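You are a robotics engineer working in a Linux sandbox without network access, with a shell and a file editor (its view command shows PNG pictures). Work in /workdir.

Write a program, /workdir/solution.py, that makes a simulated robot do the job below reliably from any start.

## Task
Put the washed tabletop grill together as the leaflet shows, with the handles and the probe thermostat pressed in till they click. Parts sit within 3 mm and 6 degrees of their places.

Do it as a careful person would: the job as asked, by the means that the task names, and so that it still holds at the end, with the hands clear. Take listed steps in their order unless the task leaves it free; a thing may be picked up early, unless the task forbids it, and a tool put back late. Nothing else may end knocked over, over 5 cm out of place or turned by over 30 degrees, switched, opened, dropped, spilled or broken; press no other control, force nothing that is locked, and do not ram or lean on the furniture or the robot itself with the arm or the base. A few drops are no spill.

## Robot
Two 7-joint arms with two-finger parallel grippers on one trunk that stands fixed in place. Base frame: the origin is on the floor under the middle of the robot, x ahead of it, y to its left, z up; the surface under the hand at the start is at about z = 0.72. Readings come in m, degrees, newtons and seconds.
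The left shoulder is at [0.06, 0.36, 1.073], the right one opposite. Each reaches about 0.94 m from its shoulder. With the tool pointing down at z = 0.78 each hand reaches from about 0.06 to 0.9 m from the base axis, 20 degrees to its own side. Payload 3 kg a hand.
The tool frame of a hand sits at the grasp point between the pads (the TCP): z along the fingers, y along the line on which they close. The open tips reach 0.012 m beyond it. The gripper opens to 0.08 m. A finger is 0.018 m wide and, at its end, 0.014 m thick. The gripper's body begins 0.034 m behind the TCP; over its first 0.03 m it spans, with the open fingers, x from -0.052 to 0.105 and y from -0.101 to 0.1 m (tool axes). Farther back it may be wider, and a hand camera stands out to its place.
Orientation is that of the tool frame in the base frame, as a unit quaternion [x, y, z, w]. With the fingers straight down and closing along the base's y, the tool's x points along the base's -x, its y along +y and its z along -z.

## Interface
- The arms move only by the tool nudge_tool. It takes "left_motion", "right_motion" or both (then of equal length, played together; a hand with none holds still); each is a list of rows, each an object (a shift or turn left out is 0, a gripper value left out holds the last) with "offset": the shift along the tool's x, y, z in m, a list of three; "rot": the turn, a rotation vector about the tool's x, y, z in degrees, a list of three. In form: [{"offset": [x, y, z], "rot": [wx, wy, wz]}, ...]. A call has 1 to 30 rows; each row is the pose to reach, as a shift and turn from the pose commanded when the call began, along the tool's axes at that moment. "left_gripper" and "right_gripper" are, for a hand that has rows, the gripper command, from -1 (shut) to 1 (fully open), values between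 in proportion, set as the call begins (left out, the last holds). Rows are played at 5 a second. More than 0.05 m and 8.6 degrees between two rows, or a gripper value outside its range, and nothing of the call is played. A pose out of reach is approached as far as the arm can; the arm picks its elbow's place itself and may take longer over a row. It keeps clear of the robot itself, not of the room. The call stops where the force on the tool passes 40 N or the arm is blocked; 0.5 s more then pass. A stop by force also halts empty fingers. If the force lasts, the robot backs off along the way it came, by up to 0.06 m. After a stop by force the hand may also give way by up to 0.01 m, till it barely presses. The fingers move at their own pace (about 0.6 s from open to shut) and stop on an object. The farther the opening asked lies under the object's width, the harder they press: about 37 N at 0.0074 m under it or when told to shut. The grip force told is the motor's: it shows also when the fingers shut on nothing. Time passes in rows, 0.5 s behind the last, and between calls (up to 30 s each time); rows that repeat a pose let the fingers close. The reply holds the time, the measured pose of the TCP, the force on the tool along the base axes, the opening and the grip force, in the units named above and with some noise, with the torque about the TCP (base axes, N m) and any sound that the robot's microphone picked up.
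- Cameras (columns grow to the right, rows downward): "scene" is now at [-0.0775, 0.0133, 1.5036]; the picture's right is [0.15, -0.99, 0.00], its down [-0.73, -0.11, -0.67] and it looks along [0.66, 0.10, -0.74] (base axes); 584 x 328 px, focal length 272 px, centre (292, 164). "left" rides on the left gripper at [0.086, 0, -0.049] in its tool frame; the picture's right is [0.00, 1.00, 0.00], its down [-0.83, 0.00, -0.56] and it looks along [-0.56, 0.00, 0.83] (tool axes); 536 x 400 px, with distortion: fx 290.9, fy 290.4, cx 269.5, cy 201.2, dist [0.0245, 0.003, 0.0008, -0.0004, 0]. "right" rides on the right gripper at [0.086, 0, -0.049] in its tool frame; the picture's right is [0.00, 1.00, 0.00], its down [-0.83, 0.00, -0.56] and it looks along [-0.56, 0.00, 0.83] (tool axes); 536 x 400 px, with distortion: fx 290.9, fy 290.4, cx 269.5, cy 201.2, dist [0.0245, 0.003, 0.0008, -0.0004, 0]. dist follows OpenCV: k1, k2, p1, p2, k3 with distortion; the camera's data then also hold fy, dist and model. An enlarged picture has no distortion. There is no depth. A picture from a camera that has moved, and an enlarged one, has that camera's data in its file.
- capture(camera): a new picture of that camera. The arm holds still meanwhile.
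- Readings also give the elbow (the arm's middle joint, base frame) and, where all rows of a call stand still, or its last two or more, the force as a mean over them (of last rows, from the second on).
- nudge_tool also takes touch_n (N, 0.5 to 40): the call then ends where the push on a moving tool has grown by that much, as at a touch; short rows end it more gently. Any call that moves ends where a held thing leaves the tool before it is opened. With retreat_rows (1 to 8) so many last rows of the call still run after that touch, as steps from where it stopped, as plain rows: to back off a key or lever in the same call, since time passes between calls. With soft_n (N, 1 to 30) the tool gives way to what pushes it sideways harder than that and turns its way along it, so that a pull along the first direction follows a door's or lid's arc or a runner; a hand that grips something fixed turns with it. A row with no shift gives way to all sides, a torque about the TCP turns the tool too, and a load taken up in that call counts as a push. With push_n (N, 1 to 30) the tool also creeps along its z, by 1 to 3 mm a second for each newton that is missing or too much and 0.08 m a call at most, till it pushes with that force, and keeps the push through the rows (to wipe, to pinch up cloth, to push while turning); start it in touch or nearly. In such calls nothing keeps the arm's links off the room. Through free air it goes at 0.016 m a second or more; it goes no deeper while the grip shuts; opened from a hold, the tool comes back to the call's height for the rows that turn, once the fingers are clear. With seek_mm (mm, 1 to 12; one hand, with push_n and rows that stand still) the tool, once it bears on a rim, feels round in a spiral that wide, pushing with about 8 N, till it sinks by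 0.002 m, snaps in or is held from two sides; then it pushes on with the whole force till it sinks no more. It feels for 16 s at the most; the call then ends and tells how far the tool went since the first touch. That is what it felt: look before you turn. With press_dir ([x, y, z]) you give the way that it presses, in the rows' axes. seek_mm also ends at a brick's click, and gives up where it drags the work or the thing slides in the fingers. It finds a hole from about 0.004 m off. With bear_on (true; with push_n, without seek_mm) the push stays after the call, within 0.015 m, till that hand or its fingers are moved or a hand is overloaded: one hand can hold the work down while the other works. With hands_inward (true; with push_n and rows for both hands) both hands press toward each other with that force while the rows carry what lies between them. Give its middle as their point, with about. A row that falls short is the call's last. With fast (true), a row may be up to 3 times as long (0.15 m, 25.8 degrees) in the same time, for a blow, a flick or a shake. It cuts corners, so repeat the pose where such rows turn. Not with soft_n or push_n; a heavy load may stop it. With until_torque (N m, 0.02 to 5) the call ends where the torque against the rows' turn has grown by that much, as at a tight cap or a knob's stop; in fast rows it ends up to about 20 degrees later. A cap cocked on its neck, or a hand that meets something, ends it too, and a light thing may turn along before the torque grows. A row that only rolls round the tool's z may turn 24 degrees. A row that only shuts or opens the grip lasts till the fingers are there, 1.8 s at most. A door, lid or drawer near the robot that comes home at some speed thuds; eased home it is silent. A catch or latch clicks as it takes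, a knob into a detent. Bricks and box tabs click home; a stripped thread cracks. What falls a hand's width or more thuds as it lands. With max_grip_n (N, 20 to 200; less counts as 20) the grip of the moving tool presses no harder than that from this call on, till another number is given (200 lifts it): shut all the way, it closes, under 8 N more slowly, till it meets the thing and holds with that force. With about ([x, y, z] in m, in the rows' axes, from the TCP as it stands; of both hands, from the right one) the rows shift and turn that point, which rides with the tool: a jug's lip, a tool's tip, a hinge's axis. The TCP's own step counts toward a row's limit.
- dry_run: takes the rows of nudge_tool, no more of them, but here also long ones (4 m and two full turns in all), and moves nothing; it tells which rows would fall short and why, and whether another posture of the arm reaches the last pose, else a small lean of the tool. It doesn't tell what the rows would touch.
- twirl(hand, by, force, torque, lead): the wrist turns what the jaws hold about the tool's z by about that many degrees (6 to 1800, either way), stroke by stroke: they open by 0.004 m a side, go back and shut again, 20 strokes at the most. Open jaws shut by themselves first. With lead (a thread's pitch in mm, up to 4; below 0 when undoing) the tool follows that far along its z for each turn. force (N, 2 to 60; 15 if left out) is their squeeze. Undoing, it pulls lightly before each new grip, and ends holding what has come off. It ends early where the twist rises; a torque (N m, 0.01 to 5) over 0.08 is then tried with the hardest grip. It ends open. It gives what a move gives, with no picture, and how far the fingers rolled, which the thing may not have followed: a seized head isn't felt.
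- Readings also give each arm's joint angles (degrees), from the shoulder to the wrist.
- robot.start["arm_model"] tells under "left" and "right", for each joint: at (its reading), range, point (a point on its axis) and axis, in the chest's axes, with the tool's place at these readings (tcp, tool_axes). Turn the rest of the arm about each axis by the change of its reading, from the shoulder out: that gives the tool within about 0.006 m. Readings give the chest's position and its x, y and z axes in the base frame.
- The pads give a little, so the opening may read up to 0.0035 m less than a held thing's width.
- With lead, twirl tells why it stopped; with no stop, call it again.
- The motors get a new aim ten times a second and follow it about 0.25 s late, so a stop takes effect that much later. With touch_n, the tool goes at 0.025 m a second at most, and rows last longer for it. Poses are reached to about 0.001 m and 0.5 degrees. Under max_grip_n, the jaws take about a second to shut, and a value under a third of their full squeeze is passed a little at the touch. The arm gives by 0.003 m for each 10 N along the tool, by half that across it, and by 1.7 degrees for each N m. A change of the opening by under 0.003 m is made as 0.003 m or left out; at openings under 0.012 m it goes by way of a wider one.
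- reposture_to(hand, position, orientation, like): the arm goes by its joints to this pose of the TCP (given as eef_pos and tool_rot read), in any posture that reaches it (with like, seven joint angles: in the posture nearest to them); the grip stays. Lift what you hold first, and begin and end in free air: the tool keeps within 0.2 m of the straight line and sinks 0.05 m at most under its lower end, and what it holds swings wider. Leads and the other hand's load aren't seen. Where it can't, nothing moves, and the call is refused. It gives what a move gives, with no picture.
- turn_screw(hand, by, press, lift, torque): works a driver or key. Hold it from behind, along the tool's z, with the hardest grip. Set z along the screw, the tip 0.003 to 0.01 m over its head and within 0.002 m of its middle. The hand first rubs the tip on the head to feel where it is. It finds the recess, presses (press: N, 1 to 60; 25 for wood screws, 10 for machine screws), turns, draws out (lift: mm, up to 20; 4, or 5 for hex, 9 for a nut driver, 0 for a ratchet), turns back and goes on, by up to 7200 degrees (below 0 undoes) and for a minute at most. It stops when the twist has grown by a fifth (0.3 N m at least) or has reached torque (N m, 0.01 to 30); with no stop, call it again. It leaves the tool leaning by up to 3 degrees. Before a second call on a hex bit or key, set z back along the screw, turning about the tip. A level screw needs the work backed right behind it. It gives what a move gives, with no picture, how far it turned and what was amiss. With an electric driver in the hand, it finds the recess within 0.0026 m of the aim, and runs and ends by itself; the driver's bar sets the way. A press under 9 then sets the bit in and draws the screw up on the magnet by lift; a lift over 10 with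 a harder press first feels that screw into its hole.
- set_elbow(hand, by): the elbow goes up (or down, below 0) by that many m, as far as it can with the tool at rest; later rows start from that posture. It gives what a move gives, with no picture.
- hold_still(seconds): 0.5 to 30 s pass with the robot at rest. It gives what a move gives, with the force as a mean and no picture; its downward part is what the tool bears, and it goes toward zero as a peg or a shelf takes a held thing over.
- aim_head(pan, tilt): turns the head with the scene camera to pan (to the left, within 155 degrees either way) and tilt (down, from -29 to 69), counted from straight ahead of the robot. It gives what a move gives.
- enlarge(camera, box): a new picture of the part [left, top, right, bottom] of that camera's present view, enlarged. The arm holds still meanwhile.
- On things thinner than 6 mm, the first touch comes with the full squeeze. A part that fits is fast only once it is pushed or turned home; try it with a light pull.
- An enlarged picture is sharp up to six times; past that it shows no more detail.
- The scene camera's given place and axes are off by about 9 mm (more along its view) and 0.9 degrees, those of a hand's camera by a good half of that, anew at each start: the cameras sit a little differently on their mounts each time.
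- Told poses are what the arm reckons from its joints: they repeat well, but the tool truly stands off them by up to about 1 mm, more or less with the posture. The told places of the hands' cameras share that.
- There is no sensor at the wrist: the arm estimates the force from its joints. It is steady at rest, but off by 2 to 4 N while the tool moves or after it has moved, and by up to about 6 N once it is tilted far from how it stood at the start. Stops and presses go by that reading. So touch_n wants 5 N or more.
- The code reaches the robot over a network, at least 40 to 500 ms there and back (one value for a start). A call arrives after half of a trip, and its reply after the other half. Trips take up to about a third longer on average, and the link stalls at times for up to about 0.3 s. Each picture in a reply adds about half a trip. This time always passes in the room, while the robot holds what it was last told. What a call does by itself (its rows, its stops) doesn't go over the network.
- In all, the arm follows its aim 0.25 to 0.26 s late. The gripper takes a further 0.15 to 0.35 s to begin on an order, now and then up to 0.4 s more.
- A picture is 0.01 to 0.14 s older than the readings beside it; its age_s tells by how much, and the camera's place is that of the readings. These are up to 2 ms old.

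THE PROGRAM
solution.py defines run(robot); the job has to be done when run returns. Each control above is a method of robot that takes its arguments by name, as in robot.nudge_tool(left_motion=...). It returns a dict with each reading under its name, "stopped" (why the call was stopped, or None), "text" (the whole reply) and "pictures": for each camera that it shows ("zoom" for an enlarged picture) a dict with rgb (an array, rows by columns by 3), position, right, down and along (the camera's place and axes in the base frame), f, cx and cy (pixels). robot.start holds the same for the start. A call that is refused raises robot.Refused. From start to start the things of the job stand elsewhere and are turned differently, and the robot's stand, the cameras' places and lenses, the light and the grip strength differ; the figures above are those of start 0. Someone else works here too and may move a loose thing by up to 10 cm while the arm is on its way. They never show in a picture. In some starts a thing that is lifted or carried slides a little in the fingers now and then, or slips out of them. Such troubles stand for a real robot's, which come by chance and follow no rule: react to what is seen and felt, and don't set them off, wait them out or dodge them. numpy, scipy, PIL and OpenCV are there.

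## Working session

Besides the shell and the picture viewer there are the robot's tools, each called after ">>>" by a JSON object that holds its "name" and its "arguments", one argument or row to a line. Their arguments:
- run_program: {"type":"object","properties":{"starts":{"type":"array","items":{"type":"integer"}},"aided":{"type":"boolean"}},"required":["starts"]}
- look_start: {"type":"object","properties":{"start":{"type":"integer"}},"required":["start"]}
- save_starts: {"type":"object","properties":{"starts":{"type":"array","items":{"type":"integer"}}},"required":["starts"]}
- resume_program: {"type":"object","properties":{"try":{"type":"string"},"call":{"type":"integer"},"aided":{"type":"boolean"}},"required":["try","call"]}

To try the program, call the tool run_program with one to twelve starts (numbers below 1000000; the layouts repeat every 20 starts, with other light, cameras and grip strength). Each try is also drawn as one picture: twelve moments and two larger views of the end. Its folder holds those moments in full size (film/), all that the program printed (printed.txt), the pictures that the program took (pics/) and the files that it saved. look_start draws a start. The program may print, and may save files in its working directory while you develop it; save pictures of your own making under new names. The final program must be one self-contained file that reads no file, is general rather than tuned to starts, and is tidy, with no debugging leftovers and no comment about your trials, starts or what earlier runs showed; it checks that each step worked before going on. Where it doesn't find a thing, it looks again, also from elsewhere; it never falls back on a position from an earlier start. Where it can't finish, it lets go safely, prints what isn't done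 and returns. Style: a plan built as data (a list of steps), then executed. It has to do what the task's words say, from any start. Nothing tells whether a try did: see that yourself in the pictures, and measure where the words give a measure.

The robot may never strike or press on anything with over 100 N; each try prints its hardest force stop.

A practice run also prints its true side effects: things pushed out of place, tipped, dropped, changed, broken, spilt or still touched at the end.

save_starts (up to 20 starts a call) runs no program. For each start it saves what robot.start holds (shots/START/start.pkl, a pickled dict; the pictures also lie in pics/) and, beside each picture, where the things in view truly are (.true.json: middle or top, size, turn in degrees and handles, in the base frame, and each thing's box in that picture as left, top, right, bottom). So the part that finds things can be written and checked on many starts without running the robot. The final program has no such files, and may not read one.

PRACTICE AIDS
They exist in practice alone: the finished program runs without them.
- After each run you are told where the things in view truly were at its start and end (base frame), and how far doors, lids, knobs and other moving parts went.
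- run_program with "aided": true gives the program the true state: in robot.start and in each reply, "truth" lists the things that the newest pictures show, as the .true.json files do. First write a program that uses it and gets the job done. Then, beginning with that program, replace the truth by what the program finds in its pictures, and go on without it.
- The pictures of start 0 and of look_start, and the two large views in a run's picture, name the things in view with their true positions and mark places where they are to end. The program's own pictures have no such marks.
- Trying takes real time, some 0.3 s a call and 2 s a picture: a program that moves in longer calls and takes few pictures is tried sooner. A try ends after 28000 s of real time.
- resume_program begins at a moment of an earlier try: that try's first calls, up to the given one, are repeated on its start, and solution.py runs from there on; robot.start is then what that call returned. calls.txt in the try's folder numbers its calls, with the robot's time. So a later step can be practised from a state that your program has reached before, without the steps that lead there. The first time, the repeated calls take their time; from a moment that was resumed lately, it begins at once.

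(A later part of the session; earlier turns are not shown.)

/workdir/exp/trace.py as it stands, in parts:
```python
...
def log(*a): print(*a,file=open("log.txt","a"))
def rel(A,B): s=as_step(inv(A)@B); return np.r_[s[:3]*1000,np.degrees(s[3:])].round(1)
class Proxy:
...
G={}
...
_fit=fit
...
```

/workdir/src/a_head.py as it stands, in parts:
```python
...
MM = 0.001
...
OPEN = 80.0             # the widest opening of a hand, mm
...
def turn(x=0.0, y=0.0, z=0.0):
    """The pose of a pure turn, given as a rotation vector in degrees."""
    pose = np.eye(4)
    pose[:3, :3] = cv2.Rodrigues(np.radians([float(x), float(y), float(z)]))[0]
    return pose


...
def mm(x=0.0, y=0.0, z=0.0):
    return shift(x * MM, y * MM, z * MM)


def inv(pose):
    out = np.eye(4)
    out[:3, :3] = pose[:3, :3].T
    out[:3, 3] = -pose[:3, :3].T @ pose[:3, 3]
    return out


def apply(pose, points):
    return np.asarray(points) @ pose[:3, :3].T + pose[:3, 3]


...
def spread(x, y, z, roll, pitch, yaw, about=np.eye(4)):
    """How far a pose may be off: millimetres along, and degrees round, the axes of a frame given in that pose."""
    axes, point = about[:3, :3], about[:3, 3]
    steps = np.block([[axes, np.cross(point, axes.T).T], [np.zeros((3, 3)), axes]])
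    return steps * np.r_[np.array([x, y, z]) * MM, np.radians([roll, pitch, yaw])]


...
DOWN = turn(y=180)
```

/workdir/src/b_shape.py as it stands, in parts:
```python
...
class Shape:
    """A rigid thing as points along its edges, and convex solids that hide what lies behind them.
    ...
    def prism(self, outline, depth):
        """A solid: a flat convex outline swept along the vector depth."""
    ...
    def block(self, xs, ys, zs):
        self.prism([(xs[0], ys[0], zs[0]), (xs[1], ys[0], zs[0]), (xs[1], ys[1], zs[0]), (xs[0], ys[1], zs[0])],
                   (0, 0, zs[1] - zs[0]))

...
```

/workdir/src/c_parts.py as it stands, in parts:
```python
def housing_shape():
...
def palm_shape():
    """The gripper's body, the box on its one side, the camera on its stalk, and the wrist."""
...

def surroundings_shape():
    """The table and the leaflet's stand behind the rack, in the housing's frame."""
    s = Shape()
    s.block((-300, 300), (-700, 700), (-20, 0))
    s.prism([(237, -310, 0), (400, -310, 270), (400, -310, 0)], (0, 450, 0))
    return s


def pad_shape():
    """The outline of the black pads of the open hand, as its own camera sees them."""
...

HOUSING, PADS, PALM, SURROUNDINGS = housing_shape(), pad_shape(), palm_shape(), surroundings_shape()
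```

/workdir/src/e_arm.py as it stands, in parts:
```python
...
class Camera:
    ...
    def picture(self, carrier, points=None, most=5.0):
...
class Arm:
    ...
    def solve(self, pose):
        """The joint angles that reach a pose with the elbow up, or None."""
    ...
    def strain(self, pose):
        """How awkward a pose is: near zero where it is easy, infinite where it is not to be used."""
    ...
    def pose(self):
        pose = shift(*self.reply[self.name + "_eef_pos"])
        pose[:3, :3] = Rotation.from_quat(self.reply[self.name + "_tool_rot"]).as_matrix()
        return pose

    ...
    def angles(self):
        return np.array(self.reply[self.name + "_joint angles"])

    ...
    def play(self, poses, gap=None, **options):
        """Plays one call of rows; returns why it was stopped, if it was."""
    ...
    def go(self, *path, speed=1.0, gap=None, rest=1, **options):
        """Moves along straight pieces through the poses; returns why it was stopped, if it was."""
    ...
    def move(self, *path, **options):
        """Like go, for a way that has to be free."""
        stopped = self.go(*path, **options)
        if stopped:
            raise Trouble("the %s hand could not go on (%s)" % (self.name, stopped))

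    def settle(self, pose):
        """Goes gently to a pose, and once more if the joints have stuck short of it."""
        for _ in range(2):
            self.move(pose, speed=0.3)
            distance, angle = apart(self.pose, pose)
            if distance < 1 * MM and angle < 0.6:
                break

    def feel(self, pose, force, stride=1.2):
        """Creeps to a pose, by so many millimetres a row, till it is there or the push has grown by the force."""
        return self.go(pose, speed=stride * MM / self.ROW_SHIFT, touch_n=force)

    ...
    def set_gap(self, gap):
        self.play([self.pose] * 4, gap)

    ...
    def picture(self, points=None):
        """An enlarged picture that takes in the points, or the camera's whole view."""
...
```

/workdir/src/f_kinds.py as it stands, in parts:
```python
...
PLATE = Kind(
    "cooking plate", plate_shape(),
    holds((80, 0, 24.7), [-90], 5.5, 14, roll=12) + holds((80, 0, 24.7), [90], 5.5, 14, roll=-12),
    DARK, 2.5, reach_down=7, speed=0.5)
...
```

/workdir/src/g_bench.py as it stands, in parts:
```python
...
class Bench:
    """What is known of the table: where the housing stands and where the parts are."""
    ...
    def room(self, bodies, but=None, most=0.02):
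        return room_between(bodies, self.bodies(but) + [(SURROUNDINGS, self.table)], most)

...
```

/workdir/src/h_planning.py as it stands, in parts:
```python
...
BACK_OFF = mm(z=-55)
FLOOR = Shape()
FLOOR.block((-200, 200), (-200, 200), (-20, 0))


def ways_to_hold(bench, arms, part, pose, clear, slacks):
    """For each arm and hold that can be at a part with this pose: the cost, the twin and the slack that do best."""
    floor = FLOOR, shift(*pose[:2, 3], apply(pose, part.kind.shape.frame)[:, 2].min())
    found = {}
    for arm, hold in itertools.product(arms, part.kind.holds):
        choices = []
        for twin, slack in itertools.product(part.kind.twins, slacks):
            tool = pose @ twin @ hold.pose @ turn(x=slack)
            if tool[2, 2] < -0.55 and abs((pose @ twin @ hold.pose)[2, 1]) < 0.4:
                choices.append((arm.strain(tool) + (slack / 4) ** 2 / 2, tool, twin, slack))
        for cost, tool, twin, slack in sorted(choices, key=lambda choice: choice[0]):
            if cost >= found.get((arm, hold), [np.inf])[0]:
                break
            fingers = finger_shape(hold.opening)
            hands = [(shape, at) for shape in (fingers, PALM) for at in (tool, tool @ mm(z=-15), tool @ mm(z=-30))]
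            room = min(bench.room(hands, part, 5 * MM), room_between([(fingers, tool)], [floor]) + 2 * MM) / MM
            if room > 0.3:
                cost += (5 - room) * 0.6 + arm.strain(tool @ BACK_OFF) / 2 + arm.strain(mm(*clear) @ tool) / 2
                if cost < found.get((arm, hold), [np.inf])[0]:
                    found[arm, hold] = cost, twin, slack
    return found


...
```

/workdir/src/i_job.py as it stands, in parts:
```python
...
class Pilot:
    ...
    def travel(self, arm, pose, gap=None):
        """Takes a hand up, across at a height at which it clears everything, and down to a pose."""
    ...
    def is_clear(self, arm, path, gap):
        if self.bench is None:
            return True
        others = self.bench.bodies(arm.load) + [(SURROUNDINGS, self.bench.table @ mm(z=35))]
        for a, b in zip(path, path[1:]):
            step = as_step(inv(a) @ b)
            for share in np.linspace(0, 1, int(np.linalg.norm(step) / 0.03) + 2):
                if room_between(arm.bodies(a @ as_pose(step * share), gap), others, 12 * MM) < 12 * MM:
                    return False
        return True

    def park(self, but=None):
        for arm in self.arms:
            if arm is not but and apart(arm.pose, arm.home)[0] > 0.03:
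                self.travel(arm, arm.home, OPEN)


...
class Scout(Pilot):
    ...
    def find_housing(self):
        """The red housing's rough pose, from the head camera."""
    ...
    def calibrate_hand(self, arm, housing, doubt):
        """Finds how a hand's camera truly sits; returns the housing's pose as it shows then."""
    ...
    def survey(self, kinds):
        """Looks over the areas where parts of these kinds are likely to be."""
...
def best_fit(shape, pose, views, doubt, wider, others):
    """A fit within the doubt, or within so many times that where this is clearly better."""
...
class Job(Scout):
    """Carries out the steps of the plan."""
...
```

View /workdir/tmp/a.png

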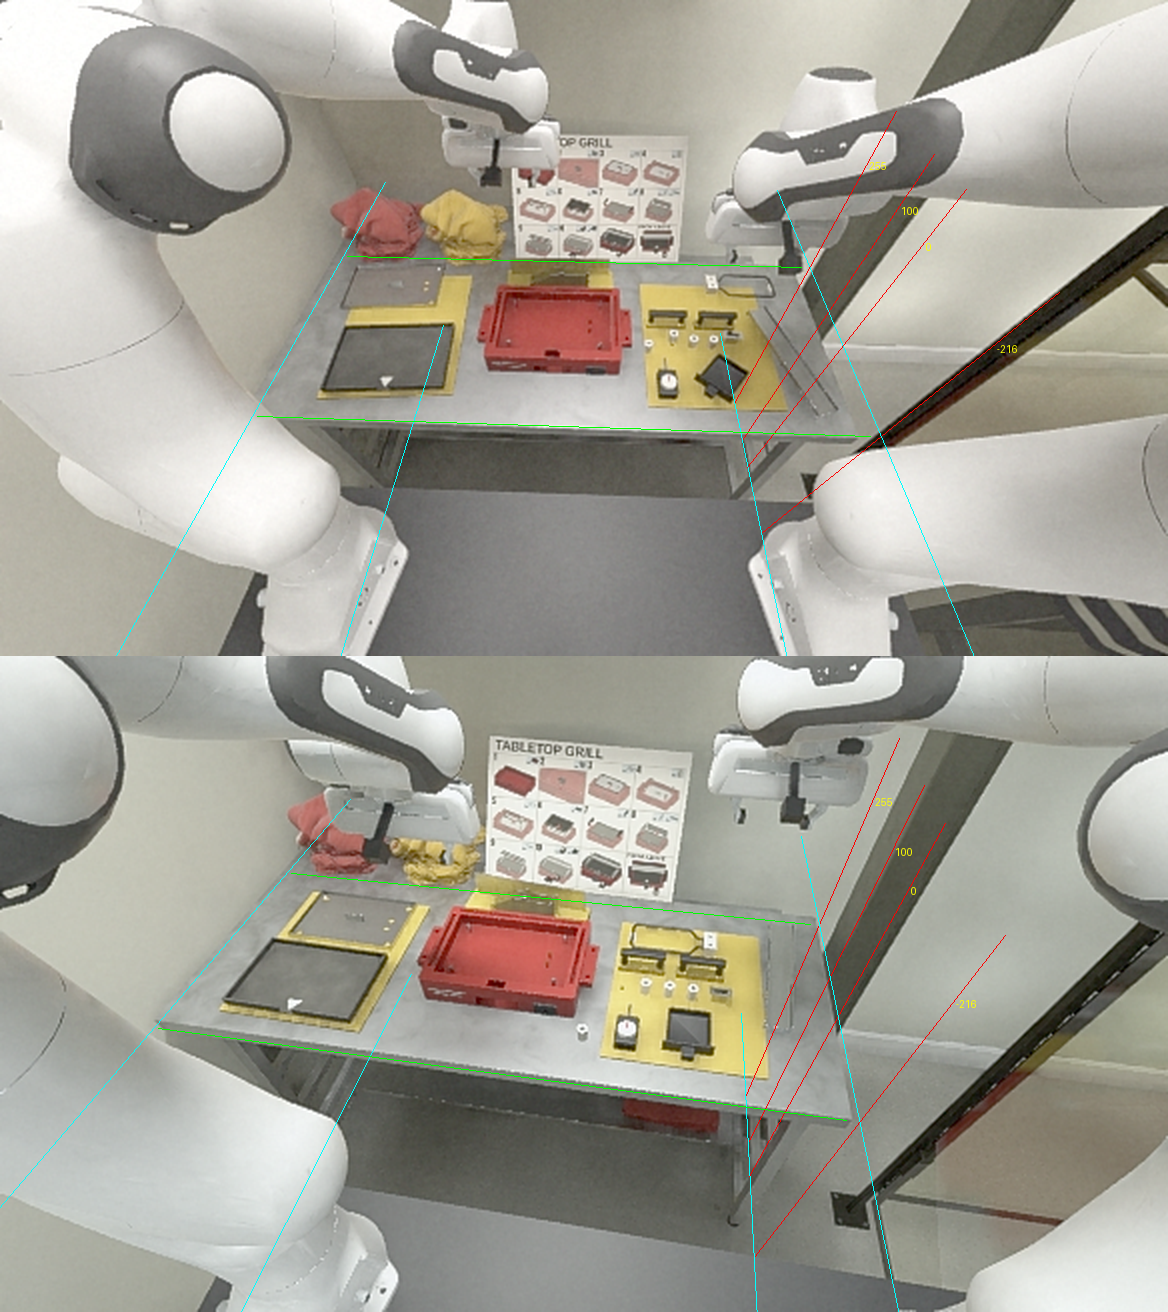

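```bash
cd /workdir; cat > exp/probe2.py <<'E'
def run(robot):
    robot=G['r']=Proxy(robot); job=Job(robot); job.park(); H=job.find_housing(); log(H[:3,3])
    a=job.arms[0] if H[1,3]>.2 else job.arms[1]; s=a.side
    def T(x,y,z): return H@mm(x,y,z)@turn(z=0)@DOWN
    for z in (60,200):
      for x in ((-180,-100,-40,20,80,140,200) if s<0 else (-150,100)):
        y0=s*(480 if s<0 else 440); p=T(x,y0,z)
        if a.solve(p) is None: continue
        job.travel(a,T(x,y0,max(z,120)),OPEN); a.go(p,speed=.5)
        st=a.feel(T(x,s*700,z),6,5); r=apply(inv(H),a.pose[:3,3])/MM
        log('PROBE',x,z,'palm end y %.0f'%(r[1]+s*101),bool(st),a.force,a.reply[a.name+'_wrist_torque'])
        a.go(p,speed=.7)
E
./mk exp/probe2.py; awk '/^STEP 7/,/^STEP 8/' runs/012_start16/log.txt | cut -c1-190 | sed 's/  */ /g' | head -28; awk '/^STEP 7/,/^STEP 8/' runs/012_start15/log.txt | cut -c1-190 | sed 's/  */ /g' | head -24
```

```text
STEP 7 cooking plate call 204 t 393 real 778
 TAKE cooking plate left hold 0 slack 0 at [-82.4 360.9 5.5 -0.6 -0. 7.3] to [ 0. 0. 56.5 0. 0. 0. ]
 #205 t398 r go<move<travel n17 g80.0 err [-0.9 -0.6 -0.3 -0.2 0. 0. ] F [ 0.1 1.2 -1.6] gap 79.8 q [ 2 -28 -17 154 -10 54 -8] 
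 #206 t401 l go<move<travel n13 g14 err [-0. -0.9 0.5 0.4 -0.1 0.1] F [-2.1 0.7 0.1] gap 13.6 q [ -8 43 -10 95 6 55 -103] 
 FIT f086_take_plate 0.82/390 moved [ 0.2 -1.2 -0.3 0.5 0. -0. ] in housing [-82.1 359.7 5.2 -0. 0. 7.3]
 FIT f087_take_plate 0.82/390 moved [ 0.1 -1.3 -0.3 0.6 0. -0.1] in housing [-82.1 359.6 5.2 -0. 0. 7.2]
 #208 t402 l go<move<settle n4 err [-0.4 1.2 -0.3 -0.3 -0.1 0. ] F [0. 1.7 1.6] gap 13.6 q 
 #209 t404 l go<move<settle n3 err [-0.4 0.2 -0.4 -0.3 -0.1 0. ] F [-0.6 2.2 1. ] gap 13.6 q 
 #210 t406 l go<feel<take n9 {'touch_n': 7} err [ 0.8 -0.4 0.1 0.3 -0.1 0.1] F [0. 1.4 2.8] gap 13.6 q [ -8 47 -9 96 6 50 -102] 
 #211 t409 l go<feel<take n15 {'touch_n': 5} err [ 0.5 -0.4 -6.5 -0.1 0.3 0. ] F [-1.5 1.2 1.7] gap 13.6 q [ -8 47 -9 96 6 49 -102] stopped in row 12 (left hand): TOUCH 
 #212 t410 l go<move<take n3 err [ 0.1 -0.1 0.1 0.1 0.1 -0. ] F [-1. 1.3 0.6] gap 13.6 q 
 #213 t412 l set_gap<take<take n4 g0 err [ 0. 0. 0. -0.7 -0. -0.1] F [-1.8 0.9 0.8] gap 6.3 q 
 #214 t414 l go<feel<take n10 {'touch_n': 14} err [-0.4 1.2 0.1 0.7 -0. 0.1] F [-1.2 0.5 -5. ] gap 8.4 q [ -8 44 -9 97 6 51 -102] 
 TROUBLE Lost('the cooking plate slipped out of the fingers') call 215
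 #217 t418 l set_gap<let_go<recover n4 g9.0 err [ 0.1 0. -0. 0.1 0.1 -0. ] F [ 1. -0.2 0. ] gap 10.1 q 
 #218 t419 l go<move<let_go n6 err [ 0.3 -0.5 -0.5 0. 0. 0. ] F [-1.5 0.7 1.1] gap 10.1 q 
 #219 t422 l go<move<travel n13 g80.0 err [-0.6 0.1 0.7 0.2 -0.3 -0.1] F [-1.3 1.2 0.5] gap 80.1 q [ 6 10 -25 126 1 56 -19] 
 #221 t426 l go<move<travel n12 g80.0 err [ 0.1 -0.8 -0. 0. 0. 0.1] F [-1. -0.5 -0.3] gap 80.1 q [ 0 11 -20 126 -12 43 -86] 
 RECOGNISE cooking plate v [9, 10] [array([-78.5, 361.1, 5. , -0.2, -0.2, 6.5])] missing 0 scores [np.float64(0.89), np.float64(0.34), np.float64(0.34)] 5s
 TAKE cooking plate left hold 0 slack 0 at [-78.5 361.1 5. -0.2 -0.2 6.5] to [ 0. 0. 56.5 0. 0. 0. ]
 #223 t431 l go<move<travel n6 g14 err [-0.5 -0.2 1. 0.1 0.1 0.1] F [-0.8 1.4 1. ] gap 14.0 q 
 FIT f088_take_plate 0.84/384 moved [-0.1 -0.8 0.1 0.2 0.3 -0. ] in housing [-78.5 360.3 5.1 -0. 0. 6.5]
 FIT f089_take_plate 0.83/384 moved [-0.2 -0.9 0.1 0.2 0.3 -0. ] in housing [-78.5 360.2 5.1 -0. 0. 6.5]
 #225 t432 l go<move<settle n4 err [ 0.2 0.3 -0.2 -0.2 -0.2 0. ] F [-1.3 1. 0.6] gap 14.0 q 
 #226 t435 l go<feel<take n9 {'touch_n': 7} err [-0. 0.4 0. 0.2 0.2 0. ] F [-0.9 1.4 1.2] gap 14.0 q [ -8 47 -9 95 6 50 -102] 
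 #227 t438 l go<feel<take n15 {'touch_n': 5} err [ 0. -0. -6.5 0.2 0.2 0. ] F [-0.6 0.4 1.7] gap 14.0 q [ -8 48 -9 95 6 50 -102] stopped in row 11 (left hand): TOUCH 
 #228 t439 l go<move<take n3 err [ 0.2 -0.2 -0.2 0. 0. 0. ] F [-0.6 0.8 1.1] gap 14.0 q 
 #229 t440 l set_gap<take<take n4 g0 err [-0.1 -0.1 0. -0.7 -0. -0.1] F [-2.1 -0.1 1.2] gap 6.3 q 
STEP 7 cooking plate call 247 t 517 real 934
 TAKE cooking plate left hold 0 slack 0 at [-53.6 376.8 6.5 -0.1 -0.2 -4.6] to [ 0. 0. 56.5 0. 0. 0. ]
 #248 t522 l go<move<travel n13 g14 err [0.7 1.7 0.3 0.4 0. 0.3] F [ 1.2 3.1 -1.9] gap 14.0 q [ -28 53 8 76 -13 63 -110] 
 FIT f104_take_plate 0.86/364 moved [-0.6 -0.7 -0. 0.1 0.2 0. ] in housing [-54.3 376.1 6.5 0. -0. -4.6]
 #250 t524 l go<move<settle n4 err [ 0.1 0.7 0.1 -0.1 -0.1 -0.1] F [-0.1 2.2 -3.6] gap 14.0 q 
 #251 t526 l go<feel<take n8 {'touch_n': 7} err [-0.8 -0.2 -0.6 -0.1 -0.1 -0.1] F [ 2.3 1.5 -3. ] gap 14.0 q 
 #252 t529 l go<feel<take n16 {'touch_n': 5} err [ 0.2 -0.4 -6.3 -0.1 -0.1 -0.1] F [-0.6 2. -2.3] gap 14.0 q [ -28 56 7 79 -14 57 -109] stopped in row 12 (left hand): TOUCH 
 #253 t530 l go<move<take n3 err [ 0.2 -0.3 0. 0. 0. 0. ] F [-1.1 2.2 -2.8] gap 14.0 q 
 #254 t532 l set_gap<take<take n4 g0 err [-0.2 0.9 -0.1 -0.6 0.5 0.3] F [ 0.6 1.1 -2.5] gap 5.8 q 
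 #255 t535 l go<feel<take n10 {'touch_n': 14} err [ 0. 0.7 0.4 0.8 -0.4 0. ] F [ 1. 3.9 -8.3] gap 5.8 q [ -28 53 7 80 -13 59 -110] 
 #256 t537 l go<move<travel n4 err [-0.1 0.9 0.2 0.7 -0.3 0. ] F [ 0.1 2.6 -9.7] gap 5.8 q 
 #257 t542 l go<move<travel n20 err [ 0. 1.8 0.1 1. -0.3 -0.1] F [ 2.6 -0.3 -8.3] gap 5.8 q [ -3 50 15 76 -10 68 -78] 
 #258 t543 l go<move<travel n3 err [-0.1 0.1 -0.1 -0.1 0.1 -0.2] F [ 0.6 3.2 -6.7] gap 5.4 q 
 FIT f105_follow_housing_housing 0.89/736 moved [ 0. 0.1 -0. -0. -0. -0. ] in housing [ 0. 0.1 -0. -0. -0. -0. ]
 FIT f106_close_view_housing 0.82/196 moved [-1. 0. 0.3 0. 0. 0. ] in housing [-1. 0. 0.3 0. 0. 0. ]
 FIT f107_line_up_plate 0.87/783 0.82/82 0.86/701 moved [-1. 1.5 3.8 -0.1 3.1 0. ] in housing [ -0.9 0.8 103.8 0. 3. 0.1]
 #261 t546 l go<move<line_up n4 err [-0.3 -0. 0.2 0.1 0.1 0.2] F [ 1.1 3.7 -7.4] gap 5.4 q 
 #262 t547 l go<move<settle n4 err [ 0.6 0.4 -0.1 -0. -0.1 -0.2] F [ 2.5 2.2 -7.4] gap 5.4 q 
 FIT f108_follow_housing_housing 0.89/713 moved [-0. -0.1 -0. -0. -0. 0. ] in housing [-0. -0.1 -0. -0. -0. 0. ]
 FIT f109_close_view_housing 0.76/130 moved [ 0.2 0. -0.2 0. 0. -0. ] in housing [-0.7 0. 0.1 0. 0. 0. ]
 FIT f110_line_up_plate 0.89/783 0.86/84 0.89/699 moved [-0.3 -0.2 0.2 -0.1 0.7 0.1] in housing [-0.8 -0.2 78.8 -0.1 0.5 0.4]
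 #265 t550 l go<move<settle n3 err [ 0.6 -0.3 -0.6 -0. -0.3 0.2] F [ 1.8 2.1 -8.6] gap 5.4 q 
 #266 t554 l go<feel<insert n17 {'touch_n': 8} err [ 0.3 -0.6 -5.5 -0.1 -0.1 0.2] F [ 1.4 2.1 -9.8] gap 5.0 q [ -3 50 14 83 -12 56 -76] stopped in row 16 (left hand): TOUCH 
 INSERT True off [ 0.2 0.2 -0.5] clicked False
```

>>> {"name": "run_program", "arguments": {
  "starts": [8,5]
}}

```text
start 8: the program ran to its end; ended at 206 s after 70 calls; force stops 0; side effects: none; picture: runs/013_start8/film.png
truly, at the start (base frame, m): grill housing middle [0.565, 0.265, 0.751], turned -90.0 degrees; cooking plate middle [0.488, 0.607, 0.739], turned -86.0 degrees; heat reflector middle [0.701, 0.611, 0.735], turned 93.0 degrees; insulator middle [0.504, 0.089, 0.728], turned 178.0 degrees; insulator middle [0.535, 0.012, 0.739], turned 86.0 degrees; insulator middle [0.55, -0.036, 0.739], turned -90.0 degrees; insulator middle [0.55, -0.079, 0.739], turned -90.0 degrees; heating element middle [0.694, -0.046, 0.737], turned 103.0 degrees; grease chute middle [0.55, -0.128, 0.739], turned -90.0 degrees; grease cup middle [0.455, -0.075, 0.739], turned -90.0 degrees; bun warmer middle [0.565, -0.182, 0.736], turned 0.0 degrees; long splash guard middle [0.755, 0.305, 0.759], turned -84.0 degrees; sloped splash guard middle [0.73, 0.302, 0.759], turned -84.0 degrees; sloped splash guard middle [0.705, 0.3, 0.759], turned -84.0 degrees; carrying handle middle [0.605, 0.018, 0.751], turned 0.0 degrees; carrying handle middle [0.605, -0.092, 0.751], turned 0.0 degrees
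truly, at the end (base frame, m): grill housing middle [0.565, 0.265, 0.751], turned -90.0 degrees; cooking plate middle [0.488, 0.607, 0.739], turned -86.0 degrees; heat reflector middle [0.701, 0.611, 0.735], turned 93.0 degrees; insulator middle [0.504, 0.089, 0.728], turned 178.0 degrees; insulator middle [0.535, 0.012, 0.739], turned 86.0 degrees; insulator middle [0.55, -0.036, 0.739], turned -90.0 degrees; insulator middle [0.55, -0.079, 0.739], turned -90.0 degrees; heating element middle [0.694, -0.046, 0.737], turned 103.0 degrees; grease chute middle [0.55, -0.128, 0.739], turned -90.0 degrees; grease cup middle [0.455, -0.075, 0.739], turned -90.0 degrees; bun warmer middle [0.565, -0.182, 0.736], turned 0.0 degrees; long splash guard middle [0.755, 0.305, 0.759], turned -84.0 degrees; sloped splash guard middle [0.73, 0.302, 0.759], turned -84.0 degrees; sloped splash guard middle [0.705, 0.3, 0.759], turned -84.0 degrees; carrying handle middle [0.605, 0.018, 0.751], turned 0.0 degrees; carrying handle middle [0.605, -0.092, 0.751], turned 0.0 degrees

start 5: the program ran to its end; ended at 42 s after 20 calls; force stops 0; side effects: none; picture: runs/013_start5/film.png
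truly, at the start (base frame, m): grill housing middle [0.515, 0.065, 0.751], turned -90.0 degrees; cooking plate middle [0.435, 0.406, 0.739], turned -86.0 degrees; heat reflector middle [0.649, 0.468, 0.735], turned -86.0 degrees; insulator middle [0.483, -0.137, 0.739], turned 88.0 degrees; insulator middle [0.512, -0.194, 0.739], turned -172.0 degrees; insulator middle [0.5, -0.236, 0.739], turned -90.0 degrees; insulator middle [0.5, -0.279, 0.739], turned -90.0 degrees; heating element middle [0.68, -0.376, 0.734], turned 92.0 degrees; grease chute middle [0.513, -0.323, 0.739], turned 85.0 degrees; grease cup middle [0.406, -0.282, 0.739], turned -130.0 degrees; bun warmer middle [0.47, -0.439, 0.733], turned 18.0 degrees; long splash guard middle [0.698, 0.068, 0.759], turned -89.0 degrees; sloped splash guard middle [0.673, 0.067, 0.759], turned -89.0 degrees; sloped splash guard middle [0.648, 0.066, 0.759], turned -89.0 degrees; carrying handle middle [0.555, -0.182, 0.751], turned 0.0 degrees; carrying handle middle [0.555, -0.292, 0.751], turned 0.0 degrees
truly, at the end (base frame, m): grill housing middle [0.515, 0.065, 0.751], turned -90.0 degrees; cooking plate middle [0.435, 0.406, 0.739], turned -86.0 degrees; heat reflector middle [0.649, 0.468, 0.735], turned -86.0 degrees; insulator middle [0.483, -0.137, 0.739], turned 88.0 degrees; insulator middle [0.512, -0.194, 0.739], turned -172.0 degrees; insulator middle [0.5, -0.236, 0.739], turned -90.0 degrees; insulator middle [0.5, -0.279, 0.739], turned -90.0 degrees; heating element middle [0.68, -0.376, 0.734], turned 92.0 degrees; grease chute middle [0.513, -0.323, 0.739], turned 85.0 degrees; grease cup middle [0.406, -0.282, 0.739], turned -130.0 degrees; bun warmer middle [0.47, -0.439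, 0.733], turned 18.0 degrees; long splash guard middle [0.698, 0.068, 0.759], turned -89.0 degrees; sloped splash guard middle [0.673, 0.067, 0.759], turned -89.0 degrees; sloped splash guard middle [0.648, 0.066, 0.759], turned -89.0 degrees; carrying handle middle [0.555, -0.182, 0.751], turned 0.0 degrees; carrying handle middle [0.555, -0.292, 0.751], turned 0.0 degrees
```

```bash
cd /workdir; grep -h PROBE runs/013_start8/log.txt runs/013_start5/log.txt; for s in 7 9 11 13 15 16 17 5; do echo "== $s"; awk '/^STEP 7/,/^STEP 8/' runs/012_start$s/log.txt | grep -A2 -B2 "set_gap<take" | grep -v FIT | sed 's/.*err \[\([^]]*\)\] F \[\([^]]*\)\] gap \([0-9.]*\).*/\1 | \3/; s/  */ /g' | awk '{printf "%s ; ", ($0 ~ /TROUBLE/)? "LOST" : ($0=="--")? "\n" : $3 "/" $NF}' | head -3; echo; done; grep -h "gripper_force" runs/012_start16/printed.txt | head -2
```

```text
PROBE -180 60 palm end y -801 False [-1.5  1.8  1.3] [-0.13, -0.05, 0.07]
PROBE -100 60 palm end y -802 False [-1.7  1.   0.7] [-0.08, -0.11, -0.02]
PROBE -40 60 palm end y -800 False [-1.9  1.2  0.7] [-0.2, -0.08, 0.05]
PROBE 20 60 palm end y -801 False [-1.7  0.5 -0.7] [-0.17, -0.07, 0.01]
PROBE 80 60 palm end y -727 True [-1.7  1.5 -1.3] [-0.21, -0.09, 0.14]
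PROBE 140 60 palm end y -642 True [-0.5  2.5  0.3] [-0.23, 0.08, -0.03]
PROBE 200 60 palm end y -641 True [-2.4  0.   0.2] [0.07, -0.18, 0.1]
PROBE -180 200 palm end y -801 False [-2.5  0.7 -0.1] [-0.11, -0.15, 0.05]
PROBE -100 200 palm end y -801 False [-1.3  1.4 -0.8] [-0.16, -0.14, 0.01]
PROBE -40 200 palm end y -801 False [0.5 0.8 1.1] [-0.08, 0.05, -0.06]
PROBE 20 200 palm end y -801 False [-1.2  1.7  0.8] [-0.15, -0.03, 0.05]
PROBE 80 200 palm end y -726 True [-1.4  2.9 -0.4] [-0.19, -0.02, 0.17]
PROBE 140 200 palm end y -642 True [-0.2  2.1 -0.4] [-0.27, -0.01, 0.05]
PROBE 200 200 palm end y -641 True [-1.4  2.2  0.9] [-0.22, -0.12, 0.0]
PROBE -150 60 palm end y 586 True [-0.1 -0.6 -0.7] [0.14, 0.07, 0.08]
PROBE 100 60 palm end y 585 True [ 1.1  0.  -0.9] [0.06, 0.03, 0.0]
PROBE -150 200 palm end y 586 True [ 0.9 -2.7 -0.2] [0.22, 0.18, -0.06]
PROBE 100 200 palm end y 585 True [ 0.  -0.5 -0.1] [-0.03, 0.08, -0.1]
== 7
-5./14.0 ; 0.2/14.0 ; -0.1/6.4 ; 0.3/7.6 ; 0.1/7.6 ; 
 ; -5./14.4 ; 0.1/14.4 ; 0.1/6.4 ; -0./7.6 ; 0.4/8.0 ; 
 ; -5.7/14.4 ; 0.5/14.4 ; -0./6.4 ; 0.2/6.4 ; -0.4/6.4 ; 
== 9
-6.7/14.3 ; -0.1/14.3 ; 1./4.6 ; -1.1/4.4 ; 0.2/4.4 ; 
 ; -6.6/14.3 ; 0.1/14.3 ; 0.3/5.0 ; 0.3/4.8 ; -0.7/4.8 ; 
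== 11
-6./13.9 ; -0.1/13.8 ; -0./6.2 ; LOST ; -0.2/10.0 ; 
 ; -6.1/13.9 ; -0./13.9 ; 0.2/6.3 ; 0.1/7.9 ; -0.2/8.0 ; 
== 13
-6.4/14.0 ; -0.1/14.0 ; 0.7/5.6 ; -0.6/8.4 ; LOST ; 
 ; -6.3/13.6 ; -0.4/13.6 ; 0.3/5.9 ; 0.2/8.4 ; LOST ; 
 ; -6.7/14.3 ; -0.1/14.3 ; 0.3/5.9 ; -0.1/8.4 ; LOST ; 

== 15
-6.3/14.0 ; 0./14.0 ; -0.1/5.8 ; 0.4/5.8 ; 0.2/5.8 ; 
== 16
-6.5/13.6 ; 0.1/13.6 ; 0./6.3 ; 0.1/8.4 ; LOST ; 
 ; -6.5/14.0 ; -0.2/14.0 ; 0./6.3 ; 0./8.4 ; -0.1/10.5 ; 
 ; -6.2/14.0 ; -0.1/14.0 ; -0.1/6.3 ; 0.1/8.4 ; -0.4/10.1 ; 

== 17
-6.5/13.9 ; -0.1/13.9 ; -0.1/6.1 ; 0.1/7.5 ; 0.3/7.6 ; 
 ; -6.6/13.9 ; 0.2/13.9 ; 0.8/5.8 ; -0.9/7.3 ; 0.2/7.3 ; 
 ; -7./13.7 ; 0.2/13.7 ; -0./6.1 ; 0./7.3 ; -0.1/7.5 ; 

== 5
-6.6/13.6 ; 0.1/13.6 ; 0./5.7 ; -0./5.7 ; 0./5.7 ; 
```

```bash
cd /workdir
python3 - <<'E'
def sub(f,a,b):
    s=open(f).read(); assert a in s,(f,a); open(f,'w').write(s.replace(a,b,1))
sub('src/b_shape.py' if 'def surroundings_shape' in open('src/b_shape.py').read() else 'src/c_parts.py','''    """The table and the leaflet's stand behind the rack, in the housing's frame."""
    s = Shape()
    s.block((-300, 300), (-700, 700), (-20, 0))
    s.prism([(237, -310, 0), (400, -310, 270), (400, -310, 0)], (0, 450, 0))
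    return s
''','''    """In the housing's frame: the leaflet's stand, the cloths, the wall at the left and the corner at the right."""
    s = Shape()
    s.prism([(237, -310, 0), (400, -310, 270), (400, -310, 0)], (0, 450, 0))
    s.block((228, 400), (140, 583), (0, 100))
    s.block((-500, 400), (583, 800), (0, 600))
    s.block((108, 400), (-900, -638), (0, 600))
    return s


def top_shape():
    """A level top that is wider than any reach."""
    s = Shape()
    s.block((-300, 300), (-700, 700), (-20, 0))
    return s
''')
sub('src/c_parts.py','HOUSING, PADS, PALM, SURROUNDINGS = housing_shape(), pad_shape(), palm_shape(), surroundings_shape()','HOUSING, PADS, PALM = housing_shape(), pad_shape(), palm_shape()\nSURROUNDINGS, TOP = surroundings_shape(), top_shape()')
sub('src/g_bench.py','[(SURROUNDINGS, self.table)], most)','[(SURROUNDINGS, self.table), (TOP, self.table)], most)')
sub('src/i_job.py','[(SURROUNDINGS, self.bench.table @ mm(z=35))]','[(SURROUNDINGS, self.bench.table), (TOP, self.bench.table @ mm(z=35))]')
sub('src/h_planning.py','''FLOOR = Shape()
FLOOR.block((-200, 200), (-200, 200), (-20, 0))
''','')
sub('src/h_planning.py','floor = FLOOR,','floor = TOP,')
E
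cat > exp/e7.py <<'E'
def run(robot):
    robot=G['r']=Proxy(robot); G['t0']=time.time(); job=Job(robot); job.park(); H=job.find_housing(); job.bench=Bench(H); a=job.arms[1]
    H=job.calibrate_hand(a,H,spread(20,20,3,.1,.1,5)); B=job.bench=Bench(H); job.survey([PLATE]); part=B.parts[0]; back=part.pose[0,0]>0
    def state(tag): log('ST',tag,'gap %.1f grip %.1f'%(a.opening,a.reply['left_gripper_force']),'F',a.force,'T',np.array(a.reply['left_wrist_torque'])@part.pose[:3,:3],'q',a.angles.round())
    for rim,y,r,bk in ((-1,22,12,0),(-1,22,20,0),(-1,22,26,0),(-1,22,26,1.5),(-1,22,32,0),(1,0,12,0),(1,0,19,0),(1,0,0,0)):
        gap=(4*np.cos(np.radians(r))+14*np.sin(np.radians(r)))+7
        best=min((turn(z=90*(rim<0)*2)@mm(79,y*-1*(rim<0),20)@turn(z=yaw)@DOWN@turn(x=ro)@mm(z=-5) for yaw,ro in((-90,r),(90,-r))),key=lambda h:a.strain(part.pose@h))
        if np.isinf(a.strain(part.pose@best)): log('SKIP',rim,r); continue
        job.travel(a,part.pose@best@BACK_OFF,gap)
        v=a.picture(apply(part.pose,PLATE.shape.frame)); part.pose=best_fit(PLATE.shape,part.pose,[v],spread(3,3,1,1,1,2),3,[]).pose; tool=part.pose@best
        a.settle(tool@mm(z=-30)); a.feel(tool@mm(z=-8),7,4); a.feel(tool@mm(z=8),5); log('TRY',rim,y,r,bk,'depth',rel(tool,a.pose)[:3])
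        if bk: a.move(a.pose@mm(z=-bk),speed=.1)
        state('open'); a.set_gap(0); state('shut'); p=a.pose
        a.go(mm(z=25)@p,speed=.15,rest=3); state('lift')
        v=a.picture(apply(mm(z=25)@part.pose,PLATE.shape.frame)); f=_fit(PLATE.shape,mm(z=25)@part.pose,[v],spread(2,2,2,2,6,2,mm(79*rim,0,20))); log('INHAND %.2f'%f.score,rel(mm(z=25)@part.pose,f.pose))
        a.play([mm(z=z)@p for z in(35,15,35,15,35,15,25,25,25,25)]); state('shake')
        a.feel(p,8,2); a.set_gap(gap); a.move(a.pose@BACK_OFF,speed=.4)
E
./mk exp/e7.py
```

```text
(no output)
```

>>> {"name": "run_program", "arguments": {
  "starts": [16,17,9]
}}

```text
start 16: the program ran to its end; ended at 126 s after 67 calls; force stops 0; side effects: none; picture: runs/014_start16/film.png
truly, at the start (base frame, m): grill housing middle [0.665, 0.165, 0.751], turned -90.0 degrees; cooking plate middle [0.582, 0.527, 0.739], turned -83.0 degrees; heat reflector middle [0.76, 0.55, 0.735], turned -83.0 degrees; insulator middle [0.669, -0.025, 0.733], turned -168.0 degrees; insulator middle [0.637, -0.108, 0.739], turned 44.0 degrees; insulator middle [0.648, -0.143, 0.739], turned -91.0 degrees; insulator middle [0.647, -0.186, 0.739], turned -91.0 degrees; heating element middle [0.784, -0.144, 0.737], turned -91.0 degrees; grease chute middle [0.647, -0.235, 0.739], turned -91.0 degrees; grease cup middle [0.538, -0.181, 0.739], turned 54.0 degrees; bun warmer middle [0.594, -0.317, 0.733], turned -179.0 degrees; long splash guard middle [0.861, 0.158, 0.759], turned -88.0 degrees; sloped splash guard middle [0.836, 0.158, 0.759], turned -88.0 degrees; sloped splash guard middle [0.811, 0.157, 0.759], turned -88.0 degrees; carrying handle middle [0.704, -0.09, 0.751], turned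 -1.0 degrees; carrying handle middle [0.702, -0.2, 0.751], turned -1.0 degrees
truly, at the end (base frame, m): grill housing middle [0.665, 0.165, 0.751], turned -90.0 degrees; cooking plate middle [0.576, 0.527, 0.739], turned -82.0 degrees; heat reflector middle [0.76, 0.55, 0.735], turned -83.0 degrees; insulator middle [0.669, -0.025, 0.733], turned -168.0 degrees; insulator middle [0.637, -0.108, 0.739], turned 44.0 degrees; insulator middle [0.648, -0.143, 0.739], turned -91.0 degrees; insulator middle [0.647, -0.186, 0.739], turned -91.0 degrees; heating element middle [0.784, -0.144, 0.737], turned -91.0 degrees; grease chute middle [0.647, -0.235, 0.739], turned -91.0 degrees; grease cup middle [0.538, -0.181, 0.739], turned 54.0 degrees; bun warmer middle [0.594, -0.317, 0.733], turned -179.0 degrees; long splash guard middle [0.861, 0.158, 0.759], turned -88.0 degrees; sloped splash guard middle [0.836, 0.158, 0.759], turned -88.0 degrees; sloped splash guard middle [0.811, 0.157, 0.759], turned -88.0 degrees; carrying handle middle [0.704, -0.09, 0.751], turned -1.0 degrees; carrying handle middle [0.702, -0.2, 0.751], turned -1.0 degrees

start 17: the program ran to its end; ended at 98 s after 54 calls; force stops 0; side effects: none; picture: runs/014_start17/film.png
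truly, at the start (base frame, m): grill housing middle [0.515, 0.215, 0.751], turned -90.0 degrees; cooking plate middle [0.417, 0.545, 0.739], turned -84.0 degrees; heat reflector middle [0.595, 0.564, 0.735], turned -84.0 degrees; insulator middle [0.498, -0.028, 0.739], turned 67.0 degrees; insulator middle [0.417, 0.025, 0.733], turned -120.0 degrees; insulator middle [0.506, -0.099, 0.739], turned -90.0 degrees; insulator middle [0.506, -0.142, 0.739], turned -90.0 degrees; heating element middle [0.684, -0.146, 0.737], turned -100.0 degrees; grease chute middle [0.506, -0.191, 0.739], turned -90.0 degrees; grease cup middle [0.407, -0.15, 0.739], turned -173.0 degrees; bun warmer middle [0.463, -0.298, 0.73], turned -21.0 degrees; long splash guard middle [0.714, 0.167, 0.759], turned -94.0 degrees; sloped splash guard middle [0.689, 0.169, 0.759], turned -94.0 degrees; sloped splash guard middle [0.664, 0.17, 0.759], turned -94.0 degrees; carrying handle middle [0.56, -0.044, 0.751], turned 0.0 degrees; carrying handle middle [0.561, -0.154, 0.751], turned 0.0 degrees
truly, at the end (base frame, m): grill housing middle [0.515, 0.215, 0.751], turned -90.0 degrees; cooking plate middle [0.416, 0.546, 0.739], turned -84.0 degrees; heat reflector middle [0.595, 0.564, 0.735], turned -84.0 degrees; insulator middle [0.498, -0.028, 0.739], turned 67.0 degrees; insulator middle [0.417, 0.025, 0.733], turned -120.0 degrees; insulator middle [0.506, -0.099, 0.739], turned -90.0 degrees; insulator middle [0.506, -0.142, 0.739], turned -90.0 degrees; heating element middle [0.684, -0.146, 0.737], turned -100.0 degrees; grease chute middle [0.506, -0.191, 0.739], turned -90.0 degrees; grease cup middle [0.407, -0.15, 0.739], turned -173.0 degrees; bun warmer middle [0.463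, -0.298, 0.73], turned -21.0 degrees; long splash guard middle [0.714, 0.167, 0.759], turned -94.0 degrees; sloped splash guard middle [0.689, 0.169, 0.759], turned -94.0 degrees; sloped splash guard middle [0.664, 0.17, 0.759], turned -94.0 degrees; carrying handle middle [0.56, -0.044, 0.751], turned 0.0 degrees; carrying handle middle [0.561, -0.154, 0.751], turned 0.0 degrees

start 9: the program ran to its end; ended at 182 s after 90 calls; force stops 0; side effects: none; picture: runs/014_start9/film.png
truly, at the start (base frame, m): grill housing middle [0.565, 0.215, 0.751], turned -90.0 degrees; cooking plate middle [0.481, 0.562, 0.739], turned -98.0 degrees; heat reflector middle [0.659, 0.538, 0.735], turned -98.0 degrees; insulator middle [0.55, 0.0, 0.739], turned -90.0 degrees; insulator middle [0.55, -0.043, 0.739], turned -90.0 degrees; insulator middle [0.531, -0.092, 0.739], turned 52.0 degrees; insulator middle [0.55, -0.129, 0.739], turned -90.0 degrees; heating element middle [0.686, -0.085, 0.737], turned -90.0 degrees; grease chute middle [0.55, -0.178, 0.739], turned -90.0 degrees; grease cup middle [0.455, -0.125, 0.739], turned -90.0 degrees; bun warmer middle [0.565, -0.232, 0.736], turned 0.0 degrees; long splash guard middle [0.758, 0.18, 0.759], turned -97.0 degrees; sloped splash guard middle [0.733, 0.183, 0.759], turned -97.0 degrees; sloped splash guard middle [0.708, 0.186, 0.759], turned -97.0 degrees; carrying handle middle [0.605, -0.032, 0.751], turned 0.0 degrees; carrying handle middle [0.605, -0.142, 0.751], turned 0.0 degrees
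truly, at the end (base frame, m): grill housing middle [0.565, 0.215, 0.751], turned -90.0 degrees; cooking plate middle [0.485, 0.56, 0.739], turned -98.0 degrees; heat reflector middle [0.659, 0.538, 0.735], turned -98.0 degrees; insulator middle [0.55, 0.0, 0.739], turned -90.0 degrees; insulator middle [0.55, -0.043, 0.739], turned -90.0 degrees; insulator middle [0.531, -0.092, 0.739], turned 52.0 degrees; insulator middle [0.55, -0.129, 0.739], turned -90.0 degrees; heating element middle [0.686, -0.085, 0.737], turned -90.0 degrees; grease chute middle [0.55, -0.178, 0.739], turned -90.0 degrees; grease cup middle [0.455, -0.125, 0.739], turned -90.0 degrees; bun warmer middle [0.565, -0.232, 0.736], turned 0.0 degrees; long splash guard middle [0.758, 0.18, 0.759], turned -97.0 degrees; sloped splash guard middle [0.733, 0.183, 0.759], turned -97.0 degrees; sloped splash guard middle [0.708, 0.186, 0.759], turned -97.0 degrees; carrying handle middle [0.605, -0.032, 0.751], turned 0.0 degrees; carrying handle middle [0.605, -0.142, 0.751], turned 0.0 degrees
```

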